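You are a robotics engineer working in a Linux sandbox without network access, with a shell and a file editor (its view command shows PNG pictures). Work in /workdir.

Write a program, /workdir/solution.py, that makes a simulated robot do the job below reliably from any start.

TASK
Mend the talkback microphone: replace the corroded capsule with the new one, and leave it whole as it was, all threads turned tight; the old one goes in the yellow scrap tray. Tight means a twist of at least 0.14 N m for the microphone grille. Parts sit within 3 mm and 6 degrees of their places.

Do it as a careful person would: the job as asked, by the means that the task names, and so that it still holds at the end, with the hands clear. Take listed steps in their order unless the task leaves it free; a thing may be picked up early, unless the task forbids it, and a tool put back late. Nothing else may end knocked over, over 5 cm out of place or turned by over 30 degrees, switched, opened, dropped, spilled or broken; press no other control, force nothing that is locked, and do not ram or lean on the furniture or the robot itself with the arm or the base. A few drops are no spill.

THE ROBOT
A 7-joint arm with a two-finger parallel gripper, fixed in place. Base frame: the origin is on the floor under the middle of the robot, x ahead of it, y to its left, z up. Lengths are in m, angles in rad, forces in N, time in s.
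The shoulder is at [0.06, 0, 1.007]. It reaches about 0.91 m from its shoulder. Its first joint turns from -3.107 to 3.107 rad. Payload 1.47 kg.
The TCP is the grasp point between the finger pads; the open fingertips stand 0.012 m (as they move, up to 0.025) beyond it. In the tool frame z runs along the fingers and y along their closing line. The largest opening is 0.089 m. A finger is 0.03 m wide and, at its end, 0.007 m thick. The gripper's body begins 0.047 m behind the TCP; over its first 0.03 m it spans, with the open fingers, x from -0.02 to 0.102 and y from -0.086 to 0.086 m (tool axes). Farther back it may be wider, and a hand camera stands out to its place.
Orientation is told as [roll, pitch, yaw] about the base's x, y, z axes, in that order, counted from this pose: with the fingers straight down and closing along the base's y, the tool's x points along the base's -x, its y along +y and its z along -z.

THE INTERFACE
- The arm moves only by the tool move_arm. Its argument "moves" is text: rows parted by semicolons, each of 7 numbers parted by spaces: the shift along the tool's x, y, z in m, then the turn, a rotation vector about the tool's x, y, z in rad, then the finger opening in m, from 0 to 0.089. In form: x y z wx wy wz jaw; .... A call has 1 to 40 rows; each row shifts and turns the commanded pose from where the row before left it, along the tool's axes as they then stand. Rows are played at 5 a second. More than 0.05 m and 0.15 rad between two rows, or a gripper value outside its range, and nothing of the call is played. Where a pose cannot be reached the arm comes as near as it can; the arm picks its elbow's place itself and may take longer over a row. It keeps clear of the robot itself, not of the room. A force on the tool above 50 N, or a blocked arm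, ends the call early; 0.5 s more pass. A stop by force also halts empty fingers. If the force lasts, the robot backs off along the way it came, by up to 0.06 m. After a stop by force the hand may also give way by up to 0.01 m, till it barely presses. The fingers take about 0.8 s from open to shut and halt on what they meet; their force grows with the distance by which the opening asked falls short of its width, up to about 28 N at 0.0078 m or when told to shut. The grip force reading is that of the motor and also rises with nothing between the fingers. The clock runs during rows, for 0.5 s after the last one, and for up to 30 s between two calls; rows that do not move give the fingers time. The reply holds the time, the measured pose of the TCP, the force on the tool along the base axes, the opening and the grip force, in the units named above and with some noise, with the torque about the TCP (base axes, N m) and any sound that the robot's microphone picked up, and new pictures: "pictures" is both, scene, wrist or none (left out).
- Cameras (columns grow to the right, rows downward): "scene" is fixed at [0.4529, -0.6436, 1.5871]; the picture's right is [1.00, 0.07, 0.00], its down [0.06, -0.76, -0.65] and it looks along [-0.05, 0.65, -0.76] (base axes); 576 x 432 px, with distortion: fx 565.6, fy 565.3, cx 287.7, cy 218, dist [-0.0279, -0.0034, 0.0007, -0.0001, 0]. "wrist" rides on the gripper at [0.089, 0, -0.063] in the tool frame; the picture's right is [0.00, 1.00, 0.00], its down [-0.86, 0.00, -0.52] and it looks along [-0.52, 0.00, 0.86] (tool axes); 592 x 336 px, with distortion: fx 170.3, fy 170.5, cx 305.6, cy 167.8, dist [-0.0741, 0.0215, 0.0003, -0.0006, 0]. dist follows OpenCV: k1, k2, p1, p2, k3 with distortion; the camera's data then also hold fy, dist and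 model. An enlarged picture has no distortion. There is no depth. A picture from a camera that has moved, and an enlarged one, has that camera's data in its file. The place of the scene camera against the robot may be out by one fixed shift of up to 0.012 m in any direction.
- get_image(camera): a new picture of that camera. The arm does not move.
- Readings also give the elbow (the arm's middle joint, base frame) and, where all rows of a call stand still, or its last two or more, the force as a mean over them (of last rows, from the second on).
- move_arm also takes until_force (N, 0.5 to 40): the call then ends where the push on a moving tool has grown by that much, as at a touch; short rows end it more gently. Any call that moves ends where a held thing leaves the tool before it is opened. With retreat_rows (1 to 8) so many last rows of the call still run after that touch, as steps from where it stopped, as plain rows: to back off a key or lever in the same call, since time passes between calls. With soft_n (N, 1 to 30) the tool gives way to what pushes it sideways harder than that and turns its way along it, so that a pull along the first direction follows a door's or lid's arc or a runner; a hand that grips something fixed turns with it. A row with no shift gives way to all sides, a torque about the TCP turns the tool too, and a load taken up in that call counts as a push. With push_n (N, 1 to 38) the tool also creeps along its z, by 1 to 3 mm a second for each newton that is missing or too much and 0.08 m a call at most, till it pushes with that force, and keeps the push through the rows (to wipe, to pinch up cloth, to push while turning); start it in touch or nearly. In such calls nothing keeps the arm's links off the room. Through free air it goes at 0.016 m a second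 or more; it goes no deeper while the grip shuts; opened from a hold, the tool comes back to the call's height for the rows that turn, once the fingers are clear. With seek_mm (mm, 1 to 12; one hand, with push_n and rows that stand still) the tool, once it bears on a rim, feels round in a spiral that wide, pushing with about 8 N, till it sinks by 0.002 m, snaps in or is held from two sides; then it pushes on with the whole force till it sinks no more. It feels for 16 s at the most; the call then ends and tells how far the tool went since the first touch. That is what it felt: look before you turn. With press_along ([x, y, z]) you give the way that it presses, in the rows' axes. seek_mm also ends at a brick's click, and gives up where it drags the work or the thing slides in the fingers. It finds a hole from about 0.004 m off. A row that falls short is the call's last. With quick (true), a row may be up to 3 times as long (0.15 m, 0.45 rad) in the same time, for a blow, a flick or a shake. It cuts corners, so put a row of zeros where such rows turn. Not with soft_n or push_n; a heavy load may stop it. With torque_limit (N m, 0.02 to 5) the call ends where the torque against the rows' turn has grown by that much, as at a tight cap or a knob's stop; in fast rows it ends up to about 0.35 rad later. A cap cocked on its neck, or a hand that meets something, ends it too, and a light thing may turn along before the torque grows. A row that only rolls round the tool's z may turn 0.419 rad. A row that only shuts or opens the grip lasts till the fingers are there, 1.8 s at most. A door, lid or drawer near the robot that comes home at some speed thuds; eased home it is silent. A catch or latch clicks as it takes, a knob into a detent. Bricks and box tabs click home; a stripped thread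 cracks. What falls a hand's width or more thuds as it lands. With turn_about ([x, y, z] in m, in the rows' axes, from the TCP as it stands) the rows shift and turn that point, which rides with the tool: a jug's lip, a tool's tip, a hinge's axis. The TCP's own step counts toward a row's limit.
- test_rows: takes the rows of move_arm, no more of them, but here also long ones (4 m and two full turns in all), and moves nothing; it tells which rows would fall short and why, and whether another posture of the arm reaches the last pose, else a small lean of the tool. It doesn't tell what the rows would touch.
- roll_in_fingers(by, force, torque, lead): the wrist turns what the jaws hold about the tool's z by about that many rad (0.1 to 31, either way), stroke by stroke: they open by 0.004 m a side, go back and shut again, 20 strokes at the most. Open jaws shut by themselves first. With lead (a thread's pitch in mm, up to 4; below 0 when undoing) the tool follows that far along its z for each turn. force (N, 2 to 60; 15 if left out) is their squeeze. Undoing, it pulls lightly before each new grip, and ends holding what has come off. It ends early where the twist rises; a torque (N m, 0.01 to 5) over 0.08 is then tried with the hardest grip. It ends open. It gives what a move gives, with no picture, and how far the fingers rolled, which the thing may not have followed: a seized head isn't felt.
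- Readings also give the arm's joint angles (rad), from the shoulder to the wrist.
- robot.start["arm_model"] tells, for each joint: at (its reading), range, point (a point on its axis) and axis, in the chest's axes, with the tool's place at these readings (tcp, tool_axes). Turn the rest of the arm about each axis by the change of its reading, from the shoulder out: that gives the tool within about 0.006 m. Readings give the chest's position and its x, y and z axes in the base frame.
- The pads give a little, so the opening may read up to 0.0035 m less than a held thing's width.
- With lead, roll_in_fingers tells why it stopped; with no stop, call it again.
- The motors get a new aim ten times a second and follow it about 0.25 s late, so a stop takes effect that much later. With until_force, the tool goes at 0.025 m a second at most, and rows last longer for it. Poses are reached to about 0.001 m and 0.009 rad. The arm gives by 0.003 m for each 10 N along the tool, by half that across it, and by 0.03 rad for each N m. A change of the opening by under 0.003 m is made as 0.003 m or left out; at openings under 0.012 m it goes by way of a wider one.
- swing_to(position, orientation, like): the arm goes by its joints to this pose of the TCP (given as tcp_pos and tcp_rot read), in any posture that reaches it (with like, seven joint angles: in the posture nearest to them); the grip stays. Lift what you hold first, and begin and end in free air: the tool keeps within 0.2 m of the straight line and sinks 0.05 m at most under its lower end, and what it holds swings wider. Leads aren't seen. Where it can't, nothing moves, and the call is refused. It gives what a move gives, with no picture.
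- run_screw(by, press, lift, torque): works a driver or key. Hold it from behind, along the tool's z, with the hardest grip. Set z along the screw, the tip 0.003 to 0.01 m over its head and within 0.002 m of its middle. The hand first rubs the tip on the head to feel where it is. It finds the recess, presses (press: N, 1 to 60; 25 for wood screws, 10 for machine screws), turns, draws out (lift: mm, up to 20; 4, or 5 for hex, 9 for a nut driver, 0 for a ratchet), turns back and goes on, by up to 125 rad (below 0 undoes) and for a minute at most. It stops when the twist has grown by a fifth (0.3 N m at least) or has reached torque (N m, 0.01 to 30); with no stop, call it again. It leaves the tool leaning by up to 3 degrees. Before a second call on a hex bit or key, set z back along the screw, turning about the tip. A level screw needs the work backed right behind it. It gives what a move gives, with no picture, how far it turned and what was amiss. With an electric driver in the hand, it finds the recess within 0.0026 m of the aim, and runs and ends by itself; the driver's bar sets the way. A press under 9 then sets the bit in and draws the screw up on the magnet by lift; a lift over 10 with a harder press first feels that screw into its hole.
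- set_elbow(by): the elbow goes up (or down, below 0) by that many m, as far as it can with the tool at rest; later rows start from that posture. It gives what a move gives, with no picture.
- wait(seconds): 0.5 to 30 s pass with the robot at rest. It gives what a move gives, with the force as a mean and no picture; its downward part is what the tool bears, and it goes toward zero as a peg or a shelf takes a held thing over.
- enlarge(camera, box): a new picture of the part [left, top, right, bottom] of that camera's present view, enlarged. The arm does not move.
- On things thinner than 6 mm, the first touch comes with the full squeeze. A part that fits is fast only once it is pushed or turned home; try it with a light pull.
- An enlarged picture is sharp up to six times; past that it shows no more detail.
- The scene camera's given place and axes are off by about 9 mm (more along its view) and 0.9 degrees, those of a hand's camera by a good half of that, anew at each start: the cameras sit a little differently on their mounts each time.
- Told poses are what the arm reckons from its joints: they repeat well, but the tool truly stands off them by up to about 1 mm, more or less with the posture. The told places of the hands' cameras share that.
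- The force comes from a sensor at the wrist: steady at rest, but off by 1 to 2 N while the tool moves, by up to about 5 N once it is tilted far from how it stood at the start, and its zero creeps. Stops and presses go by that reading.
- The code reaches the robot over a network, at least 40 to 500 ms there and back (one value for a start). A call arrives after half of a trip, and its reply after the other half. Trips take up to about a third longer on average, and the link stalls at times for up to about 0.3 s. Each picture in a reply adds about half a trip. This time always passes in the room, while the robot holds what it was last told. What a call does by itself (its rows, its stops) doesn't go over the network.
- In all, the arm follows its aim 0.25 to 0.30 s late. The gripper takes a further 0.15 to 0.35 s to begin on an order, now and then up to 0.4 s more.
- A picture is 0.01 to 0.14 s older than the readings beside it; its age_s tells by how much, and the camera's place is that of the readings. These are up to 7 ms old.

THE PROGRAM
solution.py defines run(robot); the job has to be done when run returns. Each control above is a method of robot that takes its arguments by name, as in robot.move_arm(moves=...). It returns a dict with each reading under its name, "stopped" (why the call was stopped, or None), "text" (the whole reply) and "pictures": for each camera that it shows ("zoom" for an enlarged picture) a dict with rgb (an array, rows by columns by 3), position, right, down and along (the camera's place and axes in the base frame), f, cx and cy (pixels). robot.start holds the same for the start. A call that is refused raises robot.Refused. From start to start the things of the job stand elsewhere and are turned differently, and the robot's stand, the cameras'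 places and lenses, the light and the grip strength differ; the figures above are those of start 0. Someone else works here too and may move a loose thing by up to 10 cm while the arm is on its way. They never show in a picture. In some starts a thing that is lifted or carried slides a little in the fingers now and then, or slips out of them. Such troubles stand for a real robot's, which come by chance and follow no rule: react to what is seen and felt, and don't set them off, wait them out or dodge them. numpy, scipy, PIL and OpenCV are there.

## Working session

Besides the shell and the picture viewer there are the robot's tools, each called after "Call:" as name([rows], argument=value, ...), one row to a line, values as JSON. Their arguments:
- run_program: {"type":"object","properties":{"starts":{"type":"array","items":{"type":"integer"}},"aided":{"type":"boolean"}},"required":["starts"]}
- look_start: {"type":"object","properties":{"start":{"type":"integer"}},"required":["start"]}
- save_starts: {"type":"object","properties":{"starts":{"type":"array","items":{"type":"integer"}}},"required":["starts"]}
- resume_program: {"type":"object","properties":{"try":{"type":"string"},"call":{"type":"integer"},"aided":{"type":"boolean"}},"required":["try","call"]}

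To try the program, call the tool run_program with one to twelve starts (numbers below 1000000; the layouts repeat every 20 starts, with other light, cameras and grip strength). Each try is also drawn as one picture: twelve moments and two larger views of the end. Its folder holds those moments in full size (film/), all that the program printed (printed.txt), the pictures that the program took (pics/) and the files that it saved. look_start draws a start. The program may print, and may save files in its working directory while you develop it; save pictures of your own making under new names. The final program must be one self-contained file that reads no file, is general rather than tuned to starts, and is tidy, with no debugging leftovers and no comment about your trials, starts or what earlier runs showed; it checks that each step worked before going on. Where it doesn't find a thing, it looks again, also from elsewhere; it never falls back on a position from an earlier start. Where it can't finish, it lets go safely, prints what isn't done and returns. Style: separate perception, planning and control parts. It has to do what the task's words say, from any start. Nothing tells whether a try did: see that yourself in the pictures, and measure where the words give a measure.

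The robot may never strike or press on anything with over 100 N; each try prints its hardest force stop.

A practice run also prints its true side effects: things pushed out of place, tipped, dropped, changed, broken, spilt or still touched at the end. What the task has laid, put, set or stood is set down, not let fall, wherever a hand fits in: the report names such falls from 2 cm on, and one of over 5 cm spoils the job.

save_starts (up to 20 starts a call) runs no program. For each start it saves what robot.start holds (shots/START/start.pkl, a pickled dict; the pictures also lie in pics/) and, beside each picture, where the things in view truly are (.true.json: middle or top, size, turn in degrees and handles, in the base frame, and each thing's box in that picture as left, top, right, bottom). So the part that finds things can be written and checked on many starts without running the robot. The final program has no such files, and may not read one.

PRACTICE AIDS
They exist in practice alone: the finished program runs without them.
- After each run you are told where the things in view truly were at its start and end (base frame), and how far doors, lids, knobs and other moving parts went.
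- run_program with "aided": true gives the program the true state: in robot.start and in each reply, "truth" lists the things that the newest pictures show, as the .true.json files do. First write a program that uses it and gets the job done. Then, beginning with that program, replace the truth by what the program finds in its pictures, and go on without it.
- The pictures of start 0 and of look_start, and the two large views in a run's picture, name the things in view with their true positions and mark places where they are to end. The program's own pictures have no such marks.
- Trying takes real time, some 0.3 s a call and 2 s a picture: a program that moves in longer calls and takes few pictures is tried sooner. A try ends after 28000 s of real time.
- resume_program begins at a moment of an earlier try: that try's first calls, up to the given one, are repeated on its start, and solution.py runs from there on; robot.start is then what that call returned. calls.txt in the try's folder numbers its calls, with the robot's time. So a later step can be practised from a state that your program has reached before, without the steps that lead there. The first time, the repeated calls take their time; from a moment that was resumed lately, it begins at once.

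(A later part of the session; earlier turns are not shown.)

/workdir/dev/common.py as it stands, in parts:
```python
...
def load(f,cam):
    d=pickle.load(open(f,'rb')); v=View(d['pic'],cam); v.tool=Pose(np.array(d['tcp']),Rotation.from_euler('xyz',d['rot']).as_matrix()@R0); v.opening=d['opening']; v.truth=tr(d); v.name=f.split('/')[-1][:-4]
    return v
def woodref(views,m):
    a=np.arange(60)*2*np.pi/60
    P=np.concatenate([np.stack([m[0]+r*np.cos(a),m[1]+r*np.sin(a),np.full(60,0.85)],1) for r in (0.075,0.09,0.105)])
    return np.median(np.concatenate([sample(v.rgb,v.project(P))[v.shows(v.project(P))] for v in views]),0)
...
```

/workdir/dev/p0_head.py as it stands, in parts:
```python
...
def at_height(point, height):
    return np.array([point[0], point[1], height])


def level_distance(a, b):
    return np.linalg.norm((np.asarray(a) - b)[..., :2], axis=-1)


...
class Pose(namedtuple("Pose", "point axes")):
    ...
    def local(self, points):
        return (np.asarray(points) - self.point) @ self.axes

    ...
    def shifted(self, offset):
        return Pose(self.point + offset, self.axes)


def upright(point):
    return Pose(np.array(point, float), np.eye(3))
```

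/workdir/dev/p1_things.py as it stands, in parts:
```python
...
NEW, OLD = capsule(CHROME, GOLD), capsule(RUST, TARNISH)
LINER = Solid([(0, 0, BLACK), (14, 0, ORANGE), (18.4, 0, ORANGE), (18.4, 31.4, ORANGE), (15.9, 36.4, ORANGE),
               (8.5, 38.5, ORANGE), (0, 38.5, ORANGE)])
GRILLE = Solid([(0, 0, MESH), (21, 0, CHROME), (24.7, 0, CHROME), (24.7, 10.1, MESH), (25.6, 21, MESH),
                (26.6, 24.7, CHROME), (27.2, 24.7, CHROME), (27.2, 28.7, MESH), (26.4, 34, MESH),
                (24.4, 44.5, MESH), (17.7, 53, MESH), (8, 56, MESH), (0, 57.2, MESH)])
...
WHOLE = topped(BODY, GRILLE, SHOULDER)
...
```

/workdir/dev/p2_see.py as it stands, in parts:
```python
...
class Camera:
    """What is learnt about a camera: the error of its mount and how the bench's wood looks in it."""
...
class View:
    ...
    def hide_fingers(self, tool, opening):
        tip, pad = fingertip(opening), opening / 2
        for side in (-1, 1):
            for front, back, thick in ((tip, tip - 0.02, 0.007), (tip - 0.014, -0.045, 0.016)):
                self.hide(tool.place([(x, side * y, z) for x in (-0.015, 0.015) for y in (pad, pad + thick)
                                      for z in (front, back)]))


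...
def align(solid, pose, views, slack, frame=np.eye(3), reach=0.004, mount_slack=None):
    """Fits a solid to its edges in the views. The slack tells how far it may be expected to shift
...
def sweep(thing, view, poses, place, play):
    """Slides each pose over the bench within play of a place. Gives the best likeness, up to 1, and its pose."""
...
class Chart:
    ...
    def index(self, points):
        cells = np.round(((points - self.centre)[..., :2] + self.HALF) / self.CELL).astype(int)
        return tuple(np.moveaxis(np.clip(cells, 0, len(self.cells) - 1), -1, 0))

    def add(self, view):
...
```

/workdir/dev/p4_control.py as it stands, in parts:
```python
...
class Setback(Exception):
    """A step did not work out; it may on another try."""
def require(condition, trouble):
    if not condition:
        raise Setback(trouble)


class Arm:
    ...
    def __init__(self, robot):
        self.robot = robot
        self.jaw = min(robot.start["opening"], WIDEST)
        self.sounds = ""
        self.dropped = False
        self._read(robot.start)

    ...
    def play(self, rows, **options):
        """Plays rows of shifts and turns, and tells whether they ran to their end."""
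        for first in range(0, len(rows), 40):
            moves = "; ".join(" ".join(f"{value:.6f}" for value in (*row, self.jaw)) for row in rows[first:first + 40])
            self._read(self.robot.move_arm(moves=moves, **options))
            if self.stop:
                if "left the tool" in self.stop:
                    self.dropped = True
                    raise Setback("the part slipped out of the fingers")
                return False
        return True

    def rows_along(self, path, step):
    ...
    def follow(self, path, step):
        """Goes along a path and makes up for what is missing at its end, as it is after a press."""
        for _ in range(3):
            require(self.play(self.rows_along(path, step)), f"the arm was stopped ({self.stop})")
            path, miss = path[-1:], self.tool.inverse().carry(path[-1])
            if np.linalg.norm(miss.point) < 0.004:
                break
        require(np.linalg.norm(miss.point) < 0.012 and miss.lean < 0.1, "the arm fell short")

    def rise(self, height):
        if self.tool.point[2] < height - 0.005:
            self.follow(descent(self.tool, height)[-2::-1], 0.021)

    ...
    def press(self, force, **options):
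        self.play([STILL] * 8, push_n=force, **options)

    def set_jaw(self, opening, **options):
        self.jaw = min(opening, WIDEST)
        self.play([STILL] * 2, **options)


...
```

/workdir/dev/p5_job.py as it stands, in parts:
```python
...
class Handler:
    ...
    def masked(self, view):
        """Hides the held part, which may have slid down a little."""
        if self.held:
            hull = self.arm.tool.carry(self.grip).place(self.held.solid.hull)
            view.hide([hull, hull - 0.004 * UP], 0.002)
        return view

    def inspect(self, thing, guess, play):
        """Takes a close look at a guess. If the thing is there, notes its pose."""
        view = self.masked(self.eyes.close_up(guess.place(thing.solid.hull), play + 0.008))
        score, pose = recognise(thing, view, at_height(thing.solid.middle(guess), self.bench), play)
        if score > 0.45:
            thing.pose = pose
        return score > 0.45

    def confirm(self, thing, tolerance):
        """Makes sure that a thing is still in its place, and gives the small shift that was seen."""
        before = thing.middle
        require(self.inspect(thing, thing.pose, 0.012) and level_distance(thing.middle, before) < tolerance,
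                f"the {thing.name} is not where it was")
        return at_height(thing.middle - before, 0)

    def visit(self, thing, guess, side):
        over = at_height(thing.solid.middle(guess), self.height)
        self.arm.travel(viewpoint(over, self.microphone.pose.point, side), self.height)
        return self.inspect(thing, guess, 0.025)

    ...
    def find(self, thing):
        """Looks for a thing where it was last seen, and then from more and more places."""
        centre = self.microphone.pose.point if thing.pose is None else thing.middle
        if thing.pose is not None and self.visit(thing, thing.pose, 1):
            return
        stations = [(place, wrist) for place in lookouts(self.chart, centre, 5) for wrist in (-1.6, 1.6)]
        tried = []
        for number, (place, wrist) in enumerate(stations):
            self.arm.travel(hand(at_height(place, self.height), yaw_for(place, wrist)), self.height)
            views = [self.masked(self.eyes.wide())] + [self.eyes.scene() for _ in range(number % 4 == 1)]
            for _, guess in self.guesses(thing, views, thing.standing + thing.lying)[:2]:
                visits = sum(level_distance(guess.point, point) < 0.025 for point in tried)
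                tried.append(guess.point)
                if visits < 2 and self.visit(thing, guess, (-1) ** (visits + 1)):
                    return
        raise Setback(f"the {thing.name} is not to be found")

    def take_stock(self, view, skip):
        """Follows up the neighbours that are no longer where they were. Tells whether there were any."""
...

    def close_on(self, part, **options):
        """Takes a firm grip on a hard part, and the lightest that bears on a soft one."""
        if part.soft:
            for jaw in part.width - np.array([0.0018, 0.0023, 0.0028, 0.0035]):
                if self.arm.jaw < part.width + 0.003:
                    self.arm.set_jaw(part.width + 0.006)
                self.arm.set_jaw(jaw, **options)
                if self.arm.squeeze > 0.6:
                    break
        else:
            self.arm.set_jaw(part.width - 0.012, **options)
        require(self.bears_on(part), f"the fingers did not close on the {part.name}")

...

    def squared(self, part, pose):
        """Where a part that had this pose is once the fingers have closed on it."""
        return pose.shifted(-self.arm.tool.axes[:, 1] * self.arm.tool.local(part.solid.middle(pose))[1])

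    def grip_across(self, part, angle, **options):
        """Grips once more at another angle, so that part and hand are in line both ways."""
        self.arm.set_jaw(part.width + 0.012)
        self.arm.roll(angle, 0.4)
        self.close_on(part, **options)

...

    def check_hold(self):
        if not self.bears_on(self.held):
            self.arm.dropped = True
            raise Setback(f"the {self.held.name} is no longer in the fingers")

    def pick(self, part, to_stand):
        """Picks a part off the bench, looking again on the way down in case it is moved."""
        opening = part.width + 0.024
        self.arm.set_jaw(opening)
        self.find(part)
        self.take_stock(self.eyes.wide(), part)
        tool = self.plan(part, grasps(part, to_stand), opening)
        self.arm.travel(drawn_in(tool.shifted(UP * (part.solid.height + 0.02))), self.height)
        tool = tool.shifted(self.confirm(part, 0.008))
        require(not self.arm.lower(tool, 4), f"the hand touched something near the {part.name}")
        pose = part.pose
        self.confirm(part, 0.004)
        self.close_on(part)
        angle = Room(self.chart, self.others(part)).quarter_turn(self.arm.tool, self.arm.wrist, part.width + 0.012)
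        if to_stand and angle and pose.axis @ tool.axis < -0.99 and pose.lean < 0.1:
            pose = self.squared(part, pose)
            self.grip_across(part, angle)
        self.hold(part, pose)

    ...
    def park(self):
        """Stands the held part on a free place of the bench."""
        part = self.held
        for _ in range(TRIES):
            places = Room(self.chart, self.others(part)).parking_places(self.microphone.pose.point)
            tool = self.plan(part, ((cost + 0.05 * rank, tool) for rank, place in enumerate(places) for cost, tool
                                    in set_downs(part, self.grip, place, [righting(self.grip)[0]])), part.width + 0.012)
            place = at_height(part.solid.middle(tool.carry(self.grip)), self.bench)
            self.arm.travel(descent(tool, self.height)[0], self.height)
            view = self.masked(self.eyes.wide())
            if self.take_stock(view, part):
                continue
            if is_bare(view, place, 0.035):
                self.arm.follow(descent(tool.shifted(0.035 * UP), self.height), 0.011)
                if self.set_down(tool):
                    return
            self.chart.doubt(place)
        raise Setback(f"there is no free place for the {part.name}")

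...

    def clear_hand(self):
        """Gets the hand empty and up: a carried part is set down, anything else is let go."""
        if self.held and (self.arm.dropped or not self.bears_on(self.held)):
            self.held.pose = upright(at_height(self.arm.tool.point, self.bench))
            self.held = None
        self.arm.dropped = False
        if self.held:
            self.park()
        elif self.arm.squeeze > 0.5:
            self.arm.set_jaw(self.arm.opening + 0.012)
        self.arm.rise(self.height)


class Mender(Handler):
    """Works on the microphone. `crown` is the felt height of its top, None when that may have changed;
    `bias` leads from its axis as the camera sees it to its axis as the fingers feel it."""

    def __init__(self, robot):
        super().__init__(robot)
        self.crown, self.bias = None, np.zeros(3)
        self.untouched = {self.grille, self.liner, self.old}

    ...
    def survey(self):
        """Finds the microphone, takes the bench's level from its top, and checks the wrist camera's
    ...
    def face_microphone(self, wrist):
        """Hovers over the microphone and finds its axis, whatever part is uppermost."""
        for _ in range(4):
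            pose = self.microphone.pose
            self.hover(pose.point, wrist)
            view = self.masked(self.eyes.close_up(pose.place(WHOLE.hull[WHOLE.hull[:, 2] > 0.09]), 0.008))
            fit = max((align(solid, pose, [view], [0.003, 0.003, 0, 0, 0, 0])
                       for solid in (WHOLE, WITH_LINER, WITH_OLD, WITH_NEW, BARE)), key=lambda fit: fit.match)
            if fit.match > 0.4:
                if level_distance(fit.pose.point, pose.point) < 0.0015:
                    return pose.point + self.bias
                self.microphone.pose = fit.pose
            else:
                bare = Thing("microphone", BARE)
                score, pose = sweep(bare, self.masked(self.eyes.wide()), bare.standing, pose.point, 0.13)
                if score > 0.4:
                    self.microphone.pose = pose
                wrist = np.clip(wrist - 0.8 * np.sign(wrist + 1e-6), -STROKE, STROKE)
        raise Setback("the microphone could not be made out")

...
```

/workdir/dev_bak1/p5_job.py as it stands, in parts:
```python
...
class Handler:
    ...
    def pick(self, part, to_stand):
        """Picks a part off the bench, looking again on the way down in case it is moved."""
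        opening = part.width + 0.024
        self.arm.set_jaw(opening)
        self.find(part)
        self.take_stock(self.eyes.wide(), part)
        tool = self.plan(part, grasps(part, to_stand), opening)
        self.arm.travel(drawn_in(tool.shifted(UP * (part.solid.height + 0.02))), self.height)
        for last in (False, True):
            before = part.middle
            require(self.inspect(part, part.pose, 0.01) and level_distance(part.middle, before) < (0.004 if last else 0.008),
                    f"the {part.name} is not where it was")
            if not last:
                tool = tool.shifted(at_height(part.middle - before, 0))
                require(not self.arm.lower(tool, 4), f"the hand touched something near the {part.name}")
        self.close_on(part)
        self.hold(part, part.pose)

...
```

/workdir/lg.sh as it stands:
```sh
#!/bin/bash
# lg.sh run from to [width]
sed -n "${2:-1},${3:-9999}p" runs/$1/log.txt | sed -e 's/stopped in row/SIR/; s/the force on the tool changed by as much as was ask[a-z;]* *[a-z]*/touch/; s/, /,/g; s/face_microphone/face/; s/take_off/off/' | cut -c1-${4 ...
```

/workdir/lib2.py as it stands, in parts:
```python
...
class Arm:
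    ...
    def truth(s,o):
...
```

View /tmp/a.png

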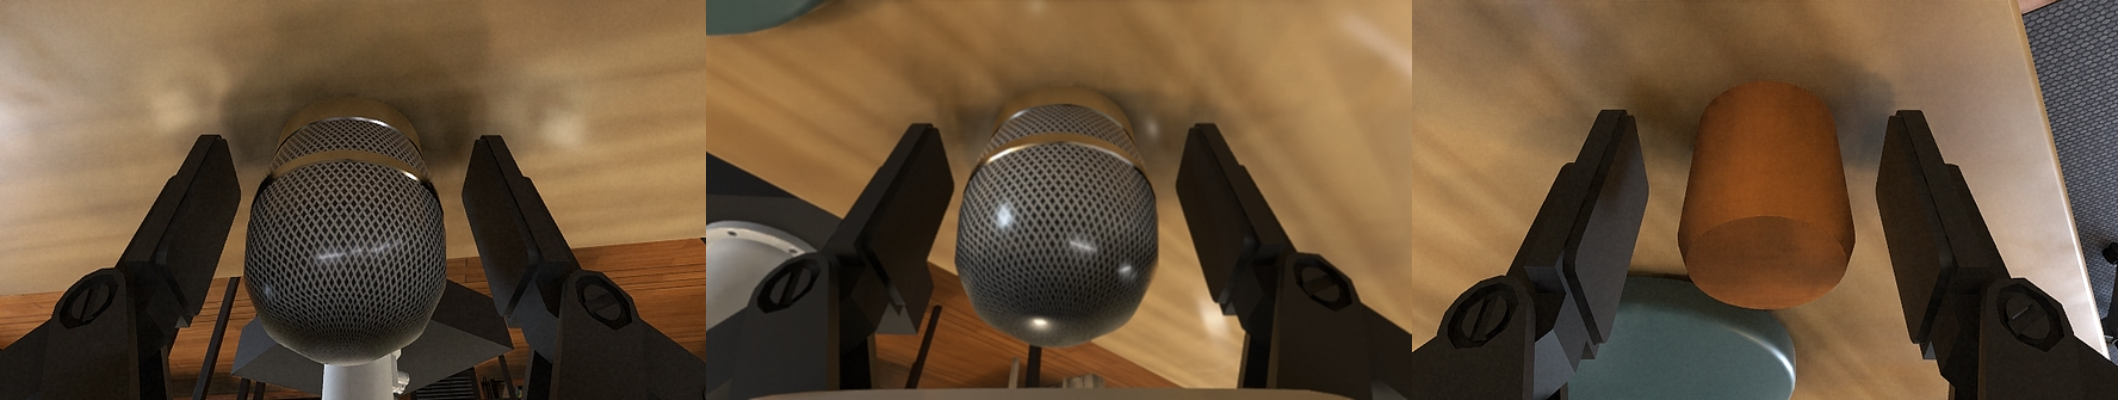

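```bash
cd /workdir && cat > dev/t12.py <<'EOF'
from common import *
def calib2(run):
    cam=Camera(); fs=sorted(glob.glob(run+'/*survey.pkl')); vs=[load(f,cam) for f in fs]
    vs=[v for v in vs if abs(v.told.point[0]-0.45)>0.03 or v.told.point[2]<1.4]
    wide=[v for v in vs if v.focal[0]<200]; zs=[v for v in vs if v.focal[0]>200 and v.told.point[2]<1.3][:4]
    m=wide[0].truth['mic']; cam.wood=woodref(wide,m)
    for v in zs: v.hide_fingers(v.tool,v.opening)
    p=upright(at_height(m,0.85))
    for r in (0.012,0.005): p=align(WHOLE,p,zs,[0.01,0.01,0,0,0,0],reach=r,mount_slack=[0.005]*3+[0.01]*3).pose
    return cam
if __name__=='__main__':
  for run in sorted(glob.glob('/workdir/runs/019_*')):
    cam=calib2(run); out=[]
    for f in sorted(glob.glob(run+'/*inspect.pkl')):
        v=load(f,cam)
        if v.tool.point[2]>0.89: continue
        v.hide_fingers(v.tool,v.opening)
        s={48:NEW,61:LINER,60:LINER,78:GRILLE,79:GRILLE}[round(v.opening*1000)] if round(v.opening*1000) in (48,60,61,78,79) else NEW
        p=upright(at_height(v.tool.point,0.85)); r=[]
        for off in ((0,0),(0.008,0),(-0.008,0),(0,0.008),(0.06,0)):
            ft=align(s,p.shifted(v.tool.axes@[*off,0]),[v],[0.002,0.002,0,0,0,0]); r.append('%.2f'%ft.match)
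            if off==(0,0): r.append(str((v.tool.local(ft.pose.point)[:2]*1000).round(1)))
        out.append('%s h%.0f %s'%(v.name[:3],s.height*1000,' '.join(r)))
    print(run[-8:]); print('\n'.join(out[:5]))
EOF
cd dev && python t12.py
```

```text
start220
126 h31 0.95 [-1.1  0.4] 0.06 0.05 0.12 0.00
190 h38 1.00 [0.4 0.1] 0.99 0.16 0.08 0.00
220 h57 0.63 [-1.7  0.3] 0.19 0.17 0.08 0.00
start221
127 h31 0.95 [ 0.7 -0.6] 0.12 0.04 0.11 0.00
188 h38 0.98 [-0.4 -0.2] 0.98 0.99 0.08 0.00
207 h38 0.99 [-0.1  0.5] 0.98 0.23 0.07 0.00
225 h38 1.00 [-0.7 -0.2] 1.00 1.00 0.08 0.00
256 h57 0.51 [-0.7 -0.2] 0.07 0.14 0.05 0.00
start222
126 h31 0.70 [-0.   0.1] 0.08 0.04 0.11 0.00
192 h38 0.95 [ 0.6 -0.2] 0.95 0.20 0.06 0.00
210 h38 0.95 [-0.1 -0.3] 0.95 0.95 0.05 0.00
244 h57 0.70 [-0.2  0.6] 0.13 0.17 0.11 0.05
261 h57 0.66 [-0.6  0. ] 0.14 0.14 0.09 0.05
start223
126 h31 0.93 [-0.3  0.3] 0.07 0.03 0.12 0.00
188 h38 1.00 [-0.2 -0.3] 1.00 1.00 0.09 0.00
223 h57 0.49 [-0.9 -0.3] 0.07 0.18 0.10 0.00
240 h57 0.55 [ 0.  -1.1] 0.08 0.12 0.09 0.00
257 h57 0.51 [-0.4 -0.2] 0.10 0.17 0.11 0.00
start231
127 h31 0.81 [6.6 0.3] 0.12 0.04 0.13 0.00
145 h31 0.93 [-0.5 -0.5] 0.10 0.06 0.09 0.00
229 h38 0.89 [-0.9 -0.1] 0.17 0.90 0.07 0.00
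247 h38 0.76 [-0.5 -0.1] 0.21 0.30 0.16 0.00
265 h38 0.76 [-1.   0.2] 0.20 0.28 0.15 0.00
start236
126 h31 0.82 [-1.9 -1.1] 0.08 0.81 0.08 0.00
187 h38 0.97 [-0.9  0.5] 0.21 0.24 0.08 0.00
206 h38 0.96 [-0.7 -0.3] 0.05 0.21 0.08 0.00
241 h57 0.62 [-0.8  0.1] 0.08 0.16 0.05 0.00
```

```bash
cd /workdir && ./lg.sh 019_start231 347 373 260 | grep -v "align face" | sed -e 's/ r\[[^]]*\]//; s/ Tz[^ ]*//' | cut -c1-190; ./lg.sh 019_start231 177 236 260 | grep -v "align face" | sed -e 's/ Tz[^ ]*//' | cut -c1-190
```

```text
#230 t437 fetch.pick.close_on.set_jaw p[0.6141,-0.3483,0.8751] F[-0.2,-0.5,0.8] o0.0348 g0.4 j1.37 ['SIR 2: the held thing left the tool; the commanded pose is ']  |foam [0.614,-0.349,0.869]
Setback: the part slipped out of the fingers.
#231 t440 clear_hand.rise.follow p[0.5986,-0.3392,1.07] F[-0.1,-0.8,-0.2] o0.0352 g1.3 j1.41   |foam [0.599,-0.34,1.064] y-135 t0
#232 t441 mount.feel_crown.set_jaw p[0.5986,-0.3392,1.0703] F[-0.1,-0.6,0.0] o0.0600 g0.1 j1.41 ['heard: thud']  |foam [0.599,-0.34,0.869] y-131 t0
#233 t444 face.hover.travel.follow p[0.4829,-0.21,1.0693] F[0.0,-0.9,0.4] o0.0600 g0.1 j1.42  
#234 mount.feel_crown.face.close_up [265,120,337,206] 
#235 t446 feel_crown.g.touch_top.set_jaw p[0.4829,-0.2105,1.0694] F[-0.1,-0.9,0.3] o0.0000 g22.5 j1.42  
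#236 t449 feel_crown.g.touch_top.lower p[0.4834,-0.2105,1.0298] F[-0.4,-0.4,1.0] o0.0000 g22.0 j1.42 ['SIR 13: touch'] 
#237 t450 feel_crown.g.touch_top.lower p[0.4833,-0.2104,1.0298] F[-0.6,-0.4,0.9] o0.0000 g22.1 j1.42 ['SIR 2: touch'] 
    touch_top 1.0053 over bench 0.1557
#238 t451 mount.feel_crown.rise.follow p[0.4831,-0.2103,1.0693] F[-0.4,-0.5,-0.1] o0.0000 g22.2 j1.42  
#239 t453 mount.fetch.pick.set_jaw p[0.4833,-0.2108,1.0698] F[-0.1,-0.3,0.3] o0.0604 g0.1 j1.42  
#240 t455 find.visit.travel.follow p[0.599,-0.3366,1.071] F[-0.3,0.0,1.1] o0.0604 g0.0 j1.71  
#241 find.visit.inspect.close_up [260,95,322,161] 
    recognise inspect liner 0.97 [ 0.5977 -0.3395  0.8688] lean 0.00 yaw 0.00
#242 mount.fetch.pick.wide  
    plan ('liner',array([ 0.5977,-0.3395, 0.8759]),array([-1.9, 0. ]),'gap 0.028')
#243 t462 fetch.pick.travel.follow p[0.5983,-0.34,1.0695] F[0.0,-0.3,0.1] o0.0604 g0.0 j-1.77  
#244 t465 fetch.pick.travel.follow p[0.5975,-0.3399,0.9337] F[-0.3,-0.3,0.5] o0.0604 g0.0 j-1.76  
#245 pick.confirm.inspect.close_up [258,124,343,219] 
    recognise inspect liner 0.93 [ 0.5986 -0.3393  0.8688] lean 0.00 yaw 0.00
#246 t469 mount.fetch.pick.lower p[0.5988,-0.339,0.875] F[0.2,-0.5,0.2] o0.0604 g0.1 j-1.74  
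#119 t243 mount.fetch.pick.set_jaw p[0.4832,-0.2113,1.0695] r[0.0,0.0,1.81] F[-0.2,-0.3,0.2] o0.0480 g0.0 j0.87  
#120 t247 find.visit.travel.follow p[0.3158,-0.4087,1.0695] r[0.0,-0.0,-0.27] F[-0.5,-0.5,0.2] o0.0480 g0.0 j2.39  
#121 find.visit.inspect.close_up [274,96,330,156] 
    recognise inspect new capsule 0.79 [ 0.3204 -0.412   0.865 ] lean 0.00 yaw 0.00
#122 mount.fetch.pick.wide  
    sweep take_stock grille n1 0.77 [ 0.3819 -0.3109  0.8499]
    plan ('new capsule',array([ 0.3168,-0.411 , 0.8798]),array([-0.27,-0.35]),'gap 0.035')
#123 t249 fetch.pick.travel.follow p[0.3167,-0.4112,1.0706] r[-0.0,-0.34,-0.26] F[0.0,-0.8,-0.1] o0.0480 g0.1 j2.28  
#124 t253 fetch.pick.travel.follow p[0.3176,-0.4103,0.9305] r[0.0,-0.35,-0.27] F[0.1,-0.7,0.1] o0.0480 g0.1 j2.06  
#125 pick.confirm.inspect.close_up [261,108,338,200] 
    recognise inspect new capsule 0.86 [ 0.3212 -0.4111  0.865 ] lean 0.00 yaw 0.00
#126 t256 mount.fetch.pick.lower p[0.318,-0.4106,0.8792] r[-0.0,-0.34,-0.26] F[-0.2,-0.1,-0.3] o0.0480 g0.1 j1.93  
#127 pick.confirm.inspect.close_up [252,152,349,269] 
    recognise inspect new capsule 0.76 [ 0.322  -0.4114  0.865 ] lean 0.00 yaw 0.00
#128 t258 fetch.pick.close_on.set_jaw p[0.318,-0.4104,0.8793] r[-0.0,-0.34,-0.26] F[-0.1,-0.3,-0.0] o0.0248 g27.7 j1.93   |new [0.321,-0.412,0.865] y-28 t0
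#129 t261 pick.hold.rise.follow p[0.3166,-0.41,1.0704] r[-0.0,-0.34,-0.26] F[0.3,-0.3,-0.5] o0.0248 g27.6 j2.28   |new [0.32,-0.411,1.056] y-28 t0
    plan ('new capsule',array([ 0.2819,-0.3484, 0.8793]),array([ 1.24,-0.34]),'gap 0.047')
#130 t264 fetch.park.travel.follow p[0.2824,-0.3487,1.0683] r[-0.0,-0.35,1.25] F[0.2,-0.3,-0.5] o0.0248 g27.7 j0.75   |new [0.284,-0.346,1.052] y63 t1
#131 mount.fetch.park.wide  
    sweep take_stock grille n1 0.50 [ 0.376  -0.3174  0.8499]
    is_bare park True
#132 t268 mount.fetch.park.follow p[0.2819,-0.3493,0.9155] r[-0.0,-0.35,1.24] F[-0.4,-0.6,-0.2] o0.0248 g28.0 j0.61   |new [0.283,-0.347,0.899] y63 t1
#133 t271 fetch.park.set_down.lower p[0.282,-0.3476,0.881] r[0.0,-0.34,1.24] F[-0.3,-0.4,0.5] o0.0248 g27.6 j0.58 ['SIR 11: touch']  |new [0.283,-0.345,0.865] y63 t0
#134 t272 fetch.park.set_down.lower p[0.282,-0.3476,0.881] r[0.0,-0.34,1.24] F[-0.5,-0.5,1.0] o0.0248 g28.3 j0.57 ['SIR 2: touch'] 
#135 t274 fetch.park.set_down.set_jaw p[0.282,-0.3476,0.881] r[0.0,-0.34,1.24] F[-0.3,-0.6,0.6] o0.0360 g0.1 j0.57  
#136 t276 park.set_down.rise.follow p[0.2808,-0.3486,1.0697] r[0.0,-0.35,1.25] F[0.3,-0.6,0.4] o0.0360 g0.0 j0.75  
#137 t278 mount.fetch.pick.set_jaw p[0.2805,-0.3487,1.07] r[-0.0,-0.35,1.25] F[0.0,-0.5,0.2] o0.0480 g0.2 j0.75  
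#138 t281 find.visit.travel.follow p[0.2835,-0.3442,1.0698] r[-0.0,-0.0,-0.26] F[0.1,-0.6,0.2] o0.0480 g0.0 j2.48  
#139 find.visit.inspect.close_up [274,96,330,155] 
    recognise inspect new capsule 0.85 [ 0.2823 -0.3445  0.865 ] lean 0.00 yaw 0.00
#140 mount.fetch.pick.wide  
    plan ('new capsule',array([ 0.2823,-0.3445, 0.8772]),array([2.44,0.  ]),'gap 0.041')
#141 t286 fetch.pick.travel.follow p[0.2814,-0.3448,1.0697] r[0.0,-0.0,2.45] F[-0.3,-0.7,0.1] o0.0480 g0.1 j-0.14  
#142 t290 fetch.pick.travel.follow p[0.2828,-0.3445,0.9276] r[-0.01,0.0,2.44] F[-0.3,-0.3,0.2] o0.0480 g0.0 j-0.17  
#143 pick.confirm.inspect.close_up [266,132,338,217] 
    recognise inspect new capsule 0.89 [ 0.2829 -0.3443  0.865 ] lean 0.00 yaw 0.00
#144 t294 mount.fetch.pick.lower p[0.283,-0.3449,0.8769] r[0.0,0.0,2.45] F[-0.2,-0.3,0.4] o0.0480 g0.1 j-0.23  
#145 pick.confirm.inspect.close_up [250,158,348,277] 
    recognise inspect new capsule 0.80 [ 0.283  -0.3443  0.865 ] lean 0.00 yaw 0.00
#146 t296 fetch.pick.close_on.set_jaw p[0.2831,-0.3449,0.8772] r[0.0,0.0,2.45] F[-0.2,-0.4,0.5] o0.0248 g27.3 j-0.23  
#147 t297 fetch.pick.grip_across.set_jaw p[0.2831,-0.3449,0.8772] r[0.0,0.0,2.45] F[-0.2,-0.3,0.5] o0.0356 g0.0 j-0.23  
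#148 t298 fetch.pick.grip_across.roll p[0.2832,-0.3448,0.8775] r[0.0,0.0,0.87] F[0.0,-0.2,0.3] o0.0356 g0.1 j1.33  
#149 t300 pick.grip_across.close_on.set_jaw p[0.2832,-0.3448,0.8774] r[0.0,0.0,0.88] F[-0.0,-0.2,0.2] o0.0248 g27.7 j1.33  
#150 t303 pick.hold.rise.follow p[0.2823,-0.344,1.0695] r[0.0,0.0,0.87] F[-0.2,-0.6,-0.1] o0.0248 g27.9 j1.40   |new [0.282,-0.344,1.057] y63 t0
#151 t306 face.hover.travel.follow p[0.4832,-0.2096,1.0703] r[0.0,0.0,2.68] F[-0.3,-0.8,0.1] o0.0248 g27.7 j0.01   |new [0.484,-0.21,1.057] y163 t0
#152 g.offer.face.close_up [266,120,338,206]  |new [0.483,-0.21,1.057] y163 t0
#153 t310 plug_in.g.offer.lower p[0.4829,-0.2107,1.0127] r[0.0,0.0,2.68] F[-0.3,-0.5,0.3] o0.0248 g28.2 j0.01   |new [0.483,-0.211,1.0] y163 t0
#154 t311 g.offer.settle.follow p[0.4829,-0.2108,1.0127] r[-0.0,0.0,2.69] F[-0.4,-0.5,-0.2] o0.0248 g28.2 j-0.01  
#155 t312 g.offer.settle.follow p[0.4828,-0.2107,1.0127] r[-0.0,0.0,2.69] F[-0.5,-0.4,0.1] o0.0248 g27.9 j-0.00  
#156 t313 g.offer.settle.follow p[0.4844,-0.2106,1.0129] r[0.01,-0.01,2.67] F[-0.4,-0.2,-0.2] o0.0248 g28.1 j0.01   |new [0.485,-0.211,1.0] y162 t1
#157 t314 g.offer.settle.follow p[0.4831,-0.2112,1.0126] r[-0.0,0.0,2.69] F[-0.2,-0.7,0.0] o0.0248 g28.1 j-0.01   |new [0.483,-0.211,0.999] y163 t0
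#158 t316 g.offer.settle.follow p[0.4834,-0.2103,1.0129] r[0.0,0.0,2.68] F[-0.1,-0.4,-0.3] o0.0248 g28.1 j0.01   |new [0.484,-0.211,1.0] y163 t0
#159 t317 plug_in.g.offer.lower p[0.4832,-0.2111,1.0045] r[-0.0,-0.0,2.68] F[-0.3,-0.5,0.6] o0.0248 g28.0 j0.00 ['SIR 3: touch']  |new [0.483,-0.211,0.991] y163 t1
#160 t318 plug_in.g.offer.lower p[0.4834,-0.2112,1.0045] r[-0.0,0.0,2.68] F[-0.3,-0.2,0.9] o0.0248 g28.2 j-0.00 ['SIR 1: touch']  |new [0.484,-0.211,0.991] y163 t0
    offer new capsule left 0.0021 grip [0.     0.     0.0278]
```

```bash
cd /workdir && cat > dev/ed.py <<'EOF'
def sub(path, old, new):
    path='/workdir/dev/'+{'h':'p0_head.py','t':'p1_things.py','s':'p2_see.py','p':'p3_plan.py','c':'p4_control.py','j':'p5_job.py'}.get(path,path)
    s=open(path).read(); assert s.count(old)==1,(path,old,s.count(old)); open(path,'w').write(s.replace(old,new))
def between(path,a,b,new):
    path='/workdir/dev/'+{'h':'p0_head.py','t':'p1_things.py','s':'p2_see.py','p':'p3_plan.py','c':'p4_control.py','j':'p5_job.py'}.get(path,path)
    s=open(path).read(); assert s.count(a)==1,(a,s.count(a)); i=s.index(a); k=s.index(b,i+1) if b else len(s); open(path,'w').write(s[:i]+new+s[k:])
EOF
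cd dev && python - <<'EOF'
from ed import *
sub('c','''        self.dropped = False
''','')
sub('c','''            if self.stop:
                if "left the tool" in self.stop:
                    self.dropped = True
                    raise Setback("the part slipped out of the fingers")
                return False
''','''            if self.stop:
                return False
''')
sub('c','''        """Goes along a path and makes up for what is missing at its end, as it is after a press."""
        for _ in range(3):
            require(self.play(self.rows_along(path, step)), f"the arm was stopped ({self.stop})")
''','''        """Goes along a path and makes up for what is missing at its end, as it is after a press."""
        for _ in range(3):
            require(self.play(self.rows_along(path, step)), f"the arm was stopped ({self.stop})")
''')
sub('c','''                return False
            if before - self.tool.point[2] < 0.001:''','''                return False
            require("left the tool" not in self.stop, "the part slipped in the fingers")
            if before - self.tool.point[2] < 0.001:''')
between('j','    def close_on(self','    def squared(','''    def close_on(self, part, **options):
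        """Takes a firm grip on a hard part, and the lightest that bears on a soft one."""
        for squash in (0.0022, 0.0027, 0.0033) if part.soft else (0.012,):
            if self.arm.jaw < part.width:
                self.arm.set_jaw(part.width + 0.006)
            self.arm.set_jaw(part.width - squash, **options)
            if self.arm.squeeze > 0.5 and abs(self.arm.opening - part.width) < 0.005:
                return
        raise Setback(f"the fingers did not close on the {part.name}")

''')
between('j','    def check_hold(self','    def pick(','''    def check_hold(self):
        require(self.held.soft or self.arm.squeeze > 5, f"the {self.held.name} is no longer in the fingers")

''')
sub('j','''        pose = part.pose
        self.confirm(part, 0.004)
        self.close_on(part)
''','''        self.close_on(part)
        pose = part.pose
''')
sub('j','''        tool = tool.shifted(self.confirm(part, 0.008))
''','''        before = part.middle
        require(self.inspect(part, part.pose, 0.012) and level_distance(part.middle, before) < 0.008,
                f"the {part.name} is not where it was")
        tool = tool.shifted(at_height(part.middle - before, 0))
''')
between('j','    def confirm(self','    def visit(','')
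between('j','    def clear_hand(self','class Mender','''    def clear_hand(self):
        """Gets the hand empty and up: a carried part is set down, anything else is let go where it is."""
        if self.held:
            self.arm.set_jaw(min(self.arm.jaw, self.held.width - 0.007))
            if self.arm.squeeze > 2:
                return self.park()
            self.held.pose = upright(at_height(self.arm.tool.point, self.bench))
            self.held = None
        elif self.arm.jaw > 0:
            self.arm.set_jaw(self.arm.opening + 0.012)
        self.arm.rise(self.height)


''')
sub('j','''    def inspect(self, thing, guess, play):''','''    def look(self):
        """A wide view from the wrist; it also goes into the chart."""
        view = self.masked(self.eyes.wide())
        self.chart.add(view)
        return view

    def inspect(self, thing, guess, play):''')
sub('j','views = [self.masked(self.eyes.wide())] +','views = [self.look()] +')
sub('j','self.take_stock(self.eyes.wide(), part)','self.take_stock(self.look(), part)')
sub('j','            view = self.masked(self.eyes.wide())\n            if self.take_stock','            view = self.look()\n            if self.take_stock')
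sub('j','sweep(bare, self.masked(self.eyes.wide()), bare','sweep(bare, self.look(), bare')
sub('j','''        self.arm.set_jaw(part.width + 0.012)
        self.held = None''','''        self.arm.set_jaw(part.width + 0.012)
        self.held = None''')
EOF
cd /workdir; grep -n "dropped\|bears_on" dev/p*.py; ./build.sh debug_tail
```

```text
1563 solution.py
```

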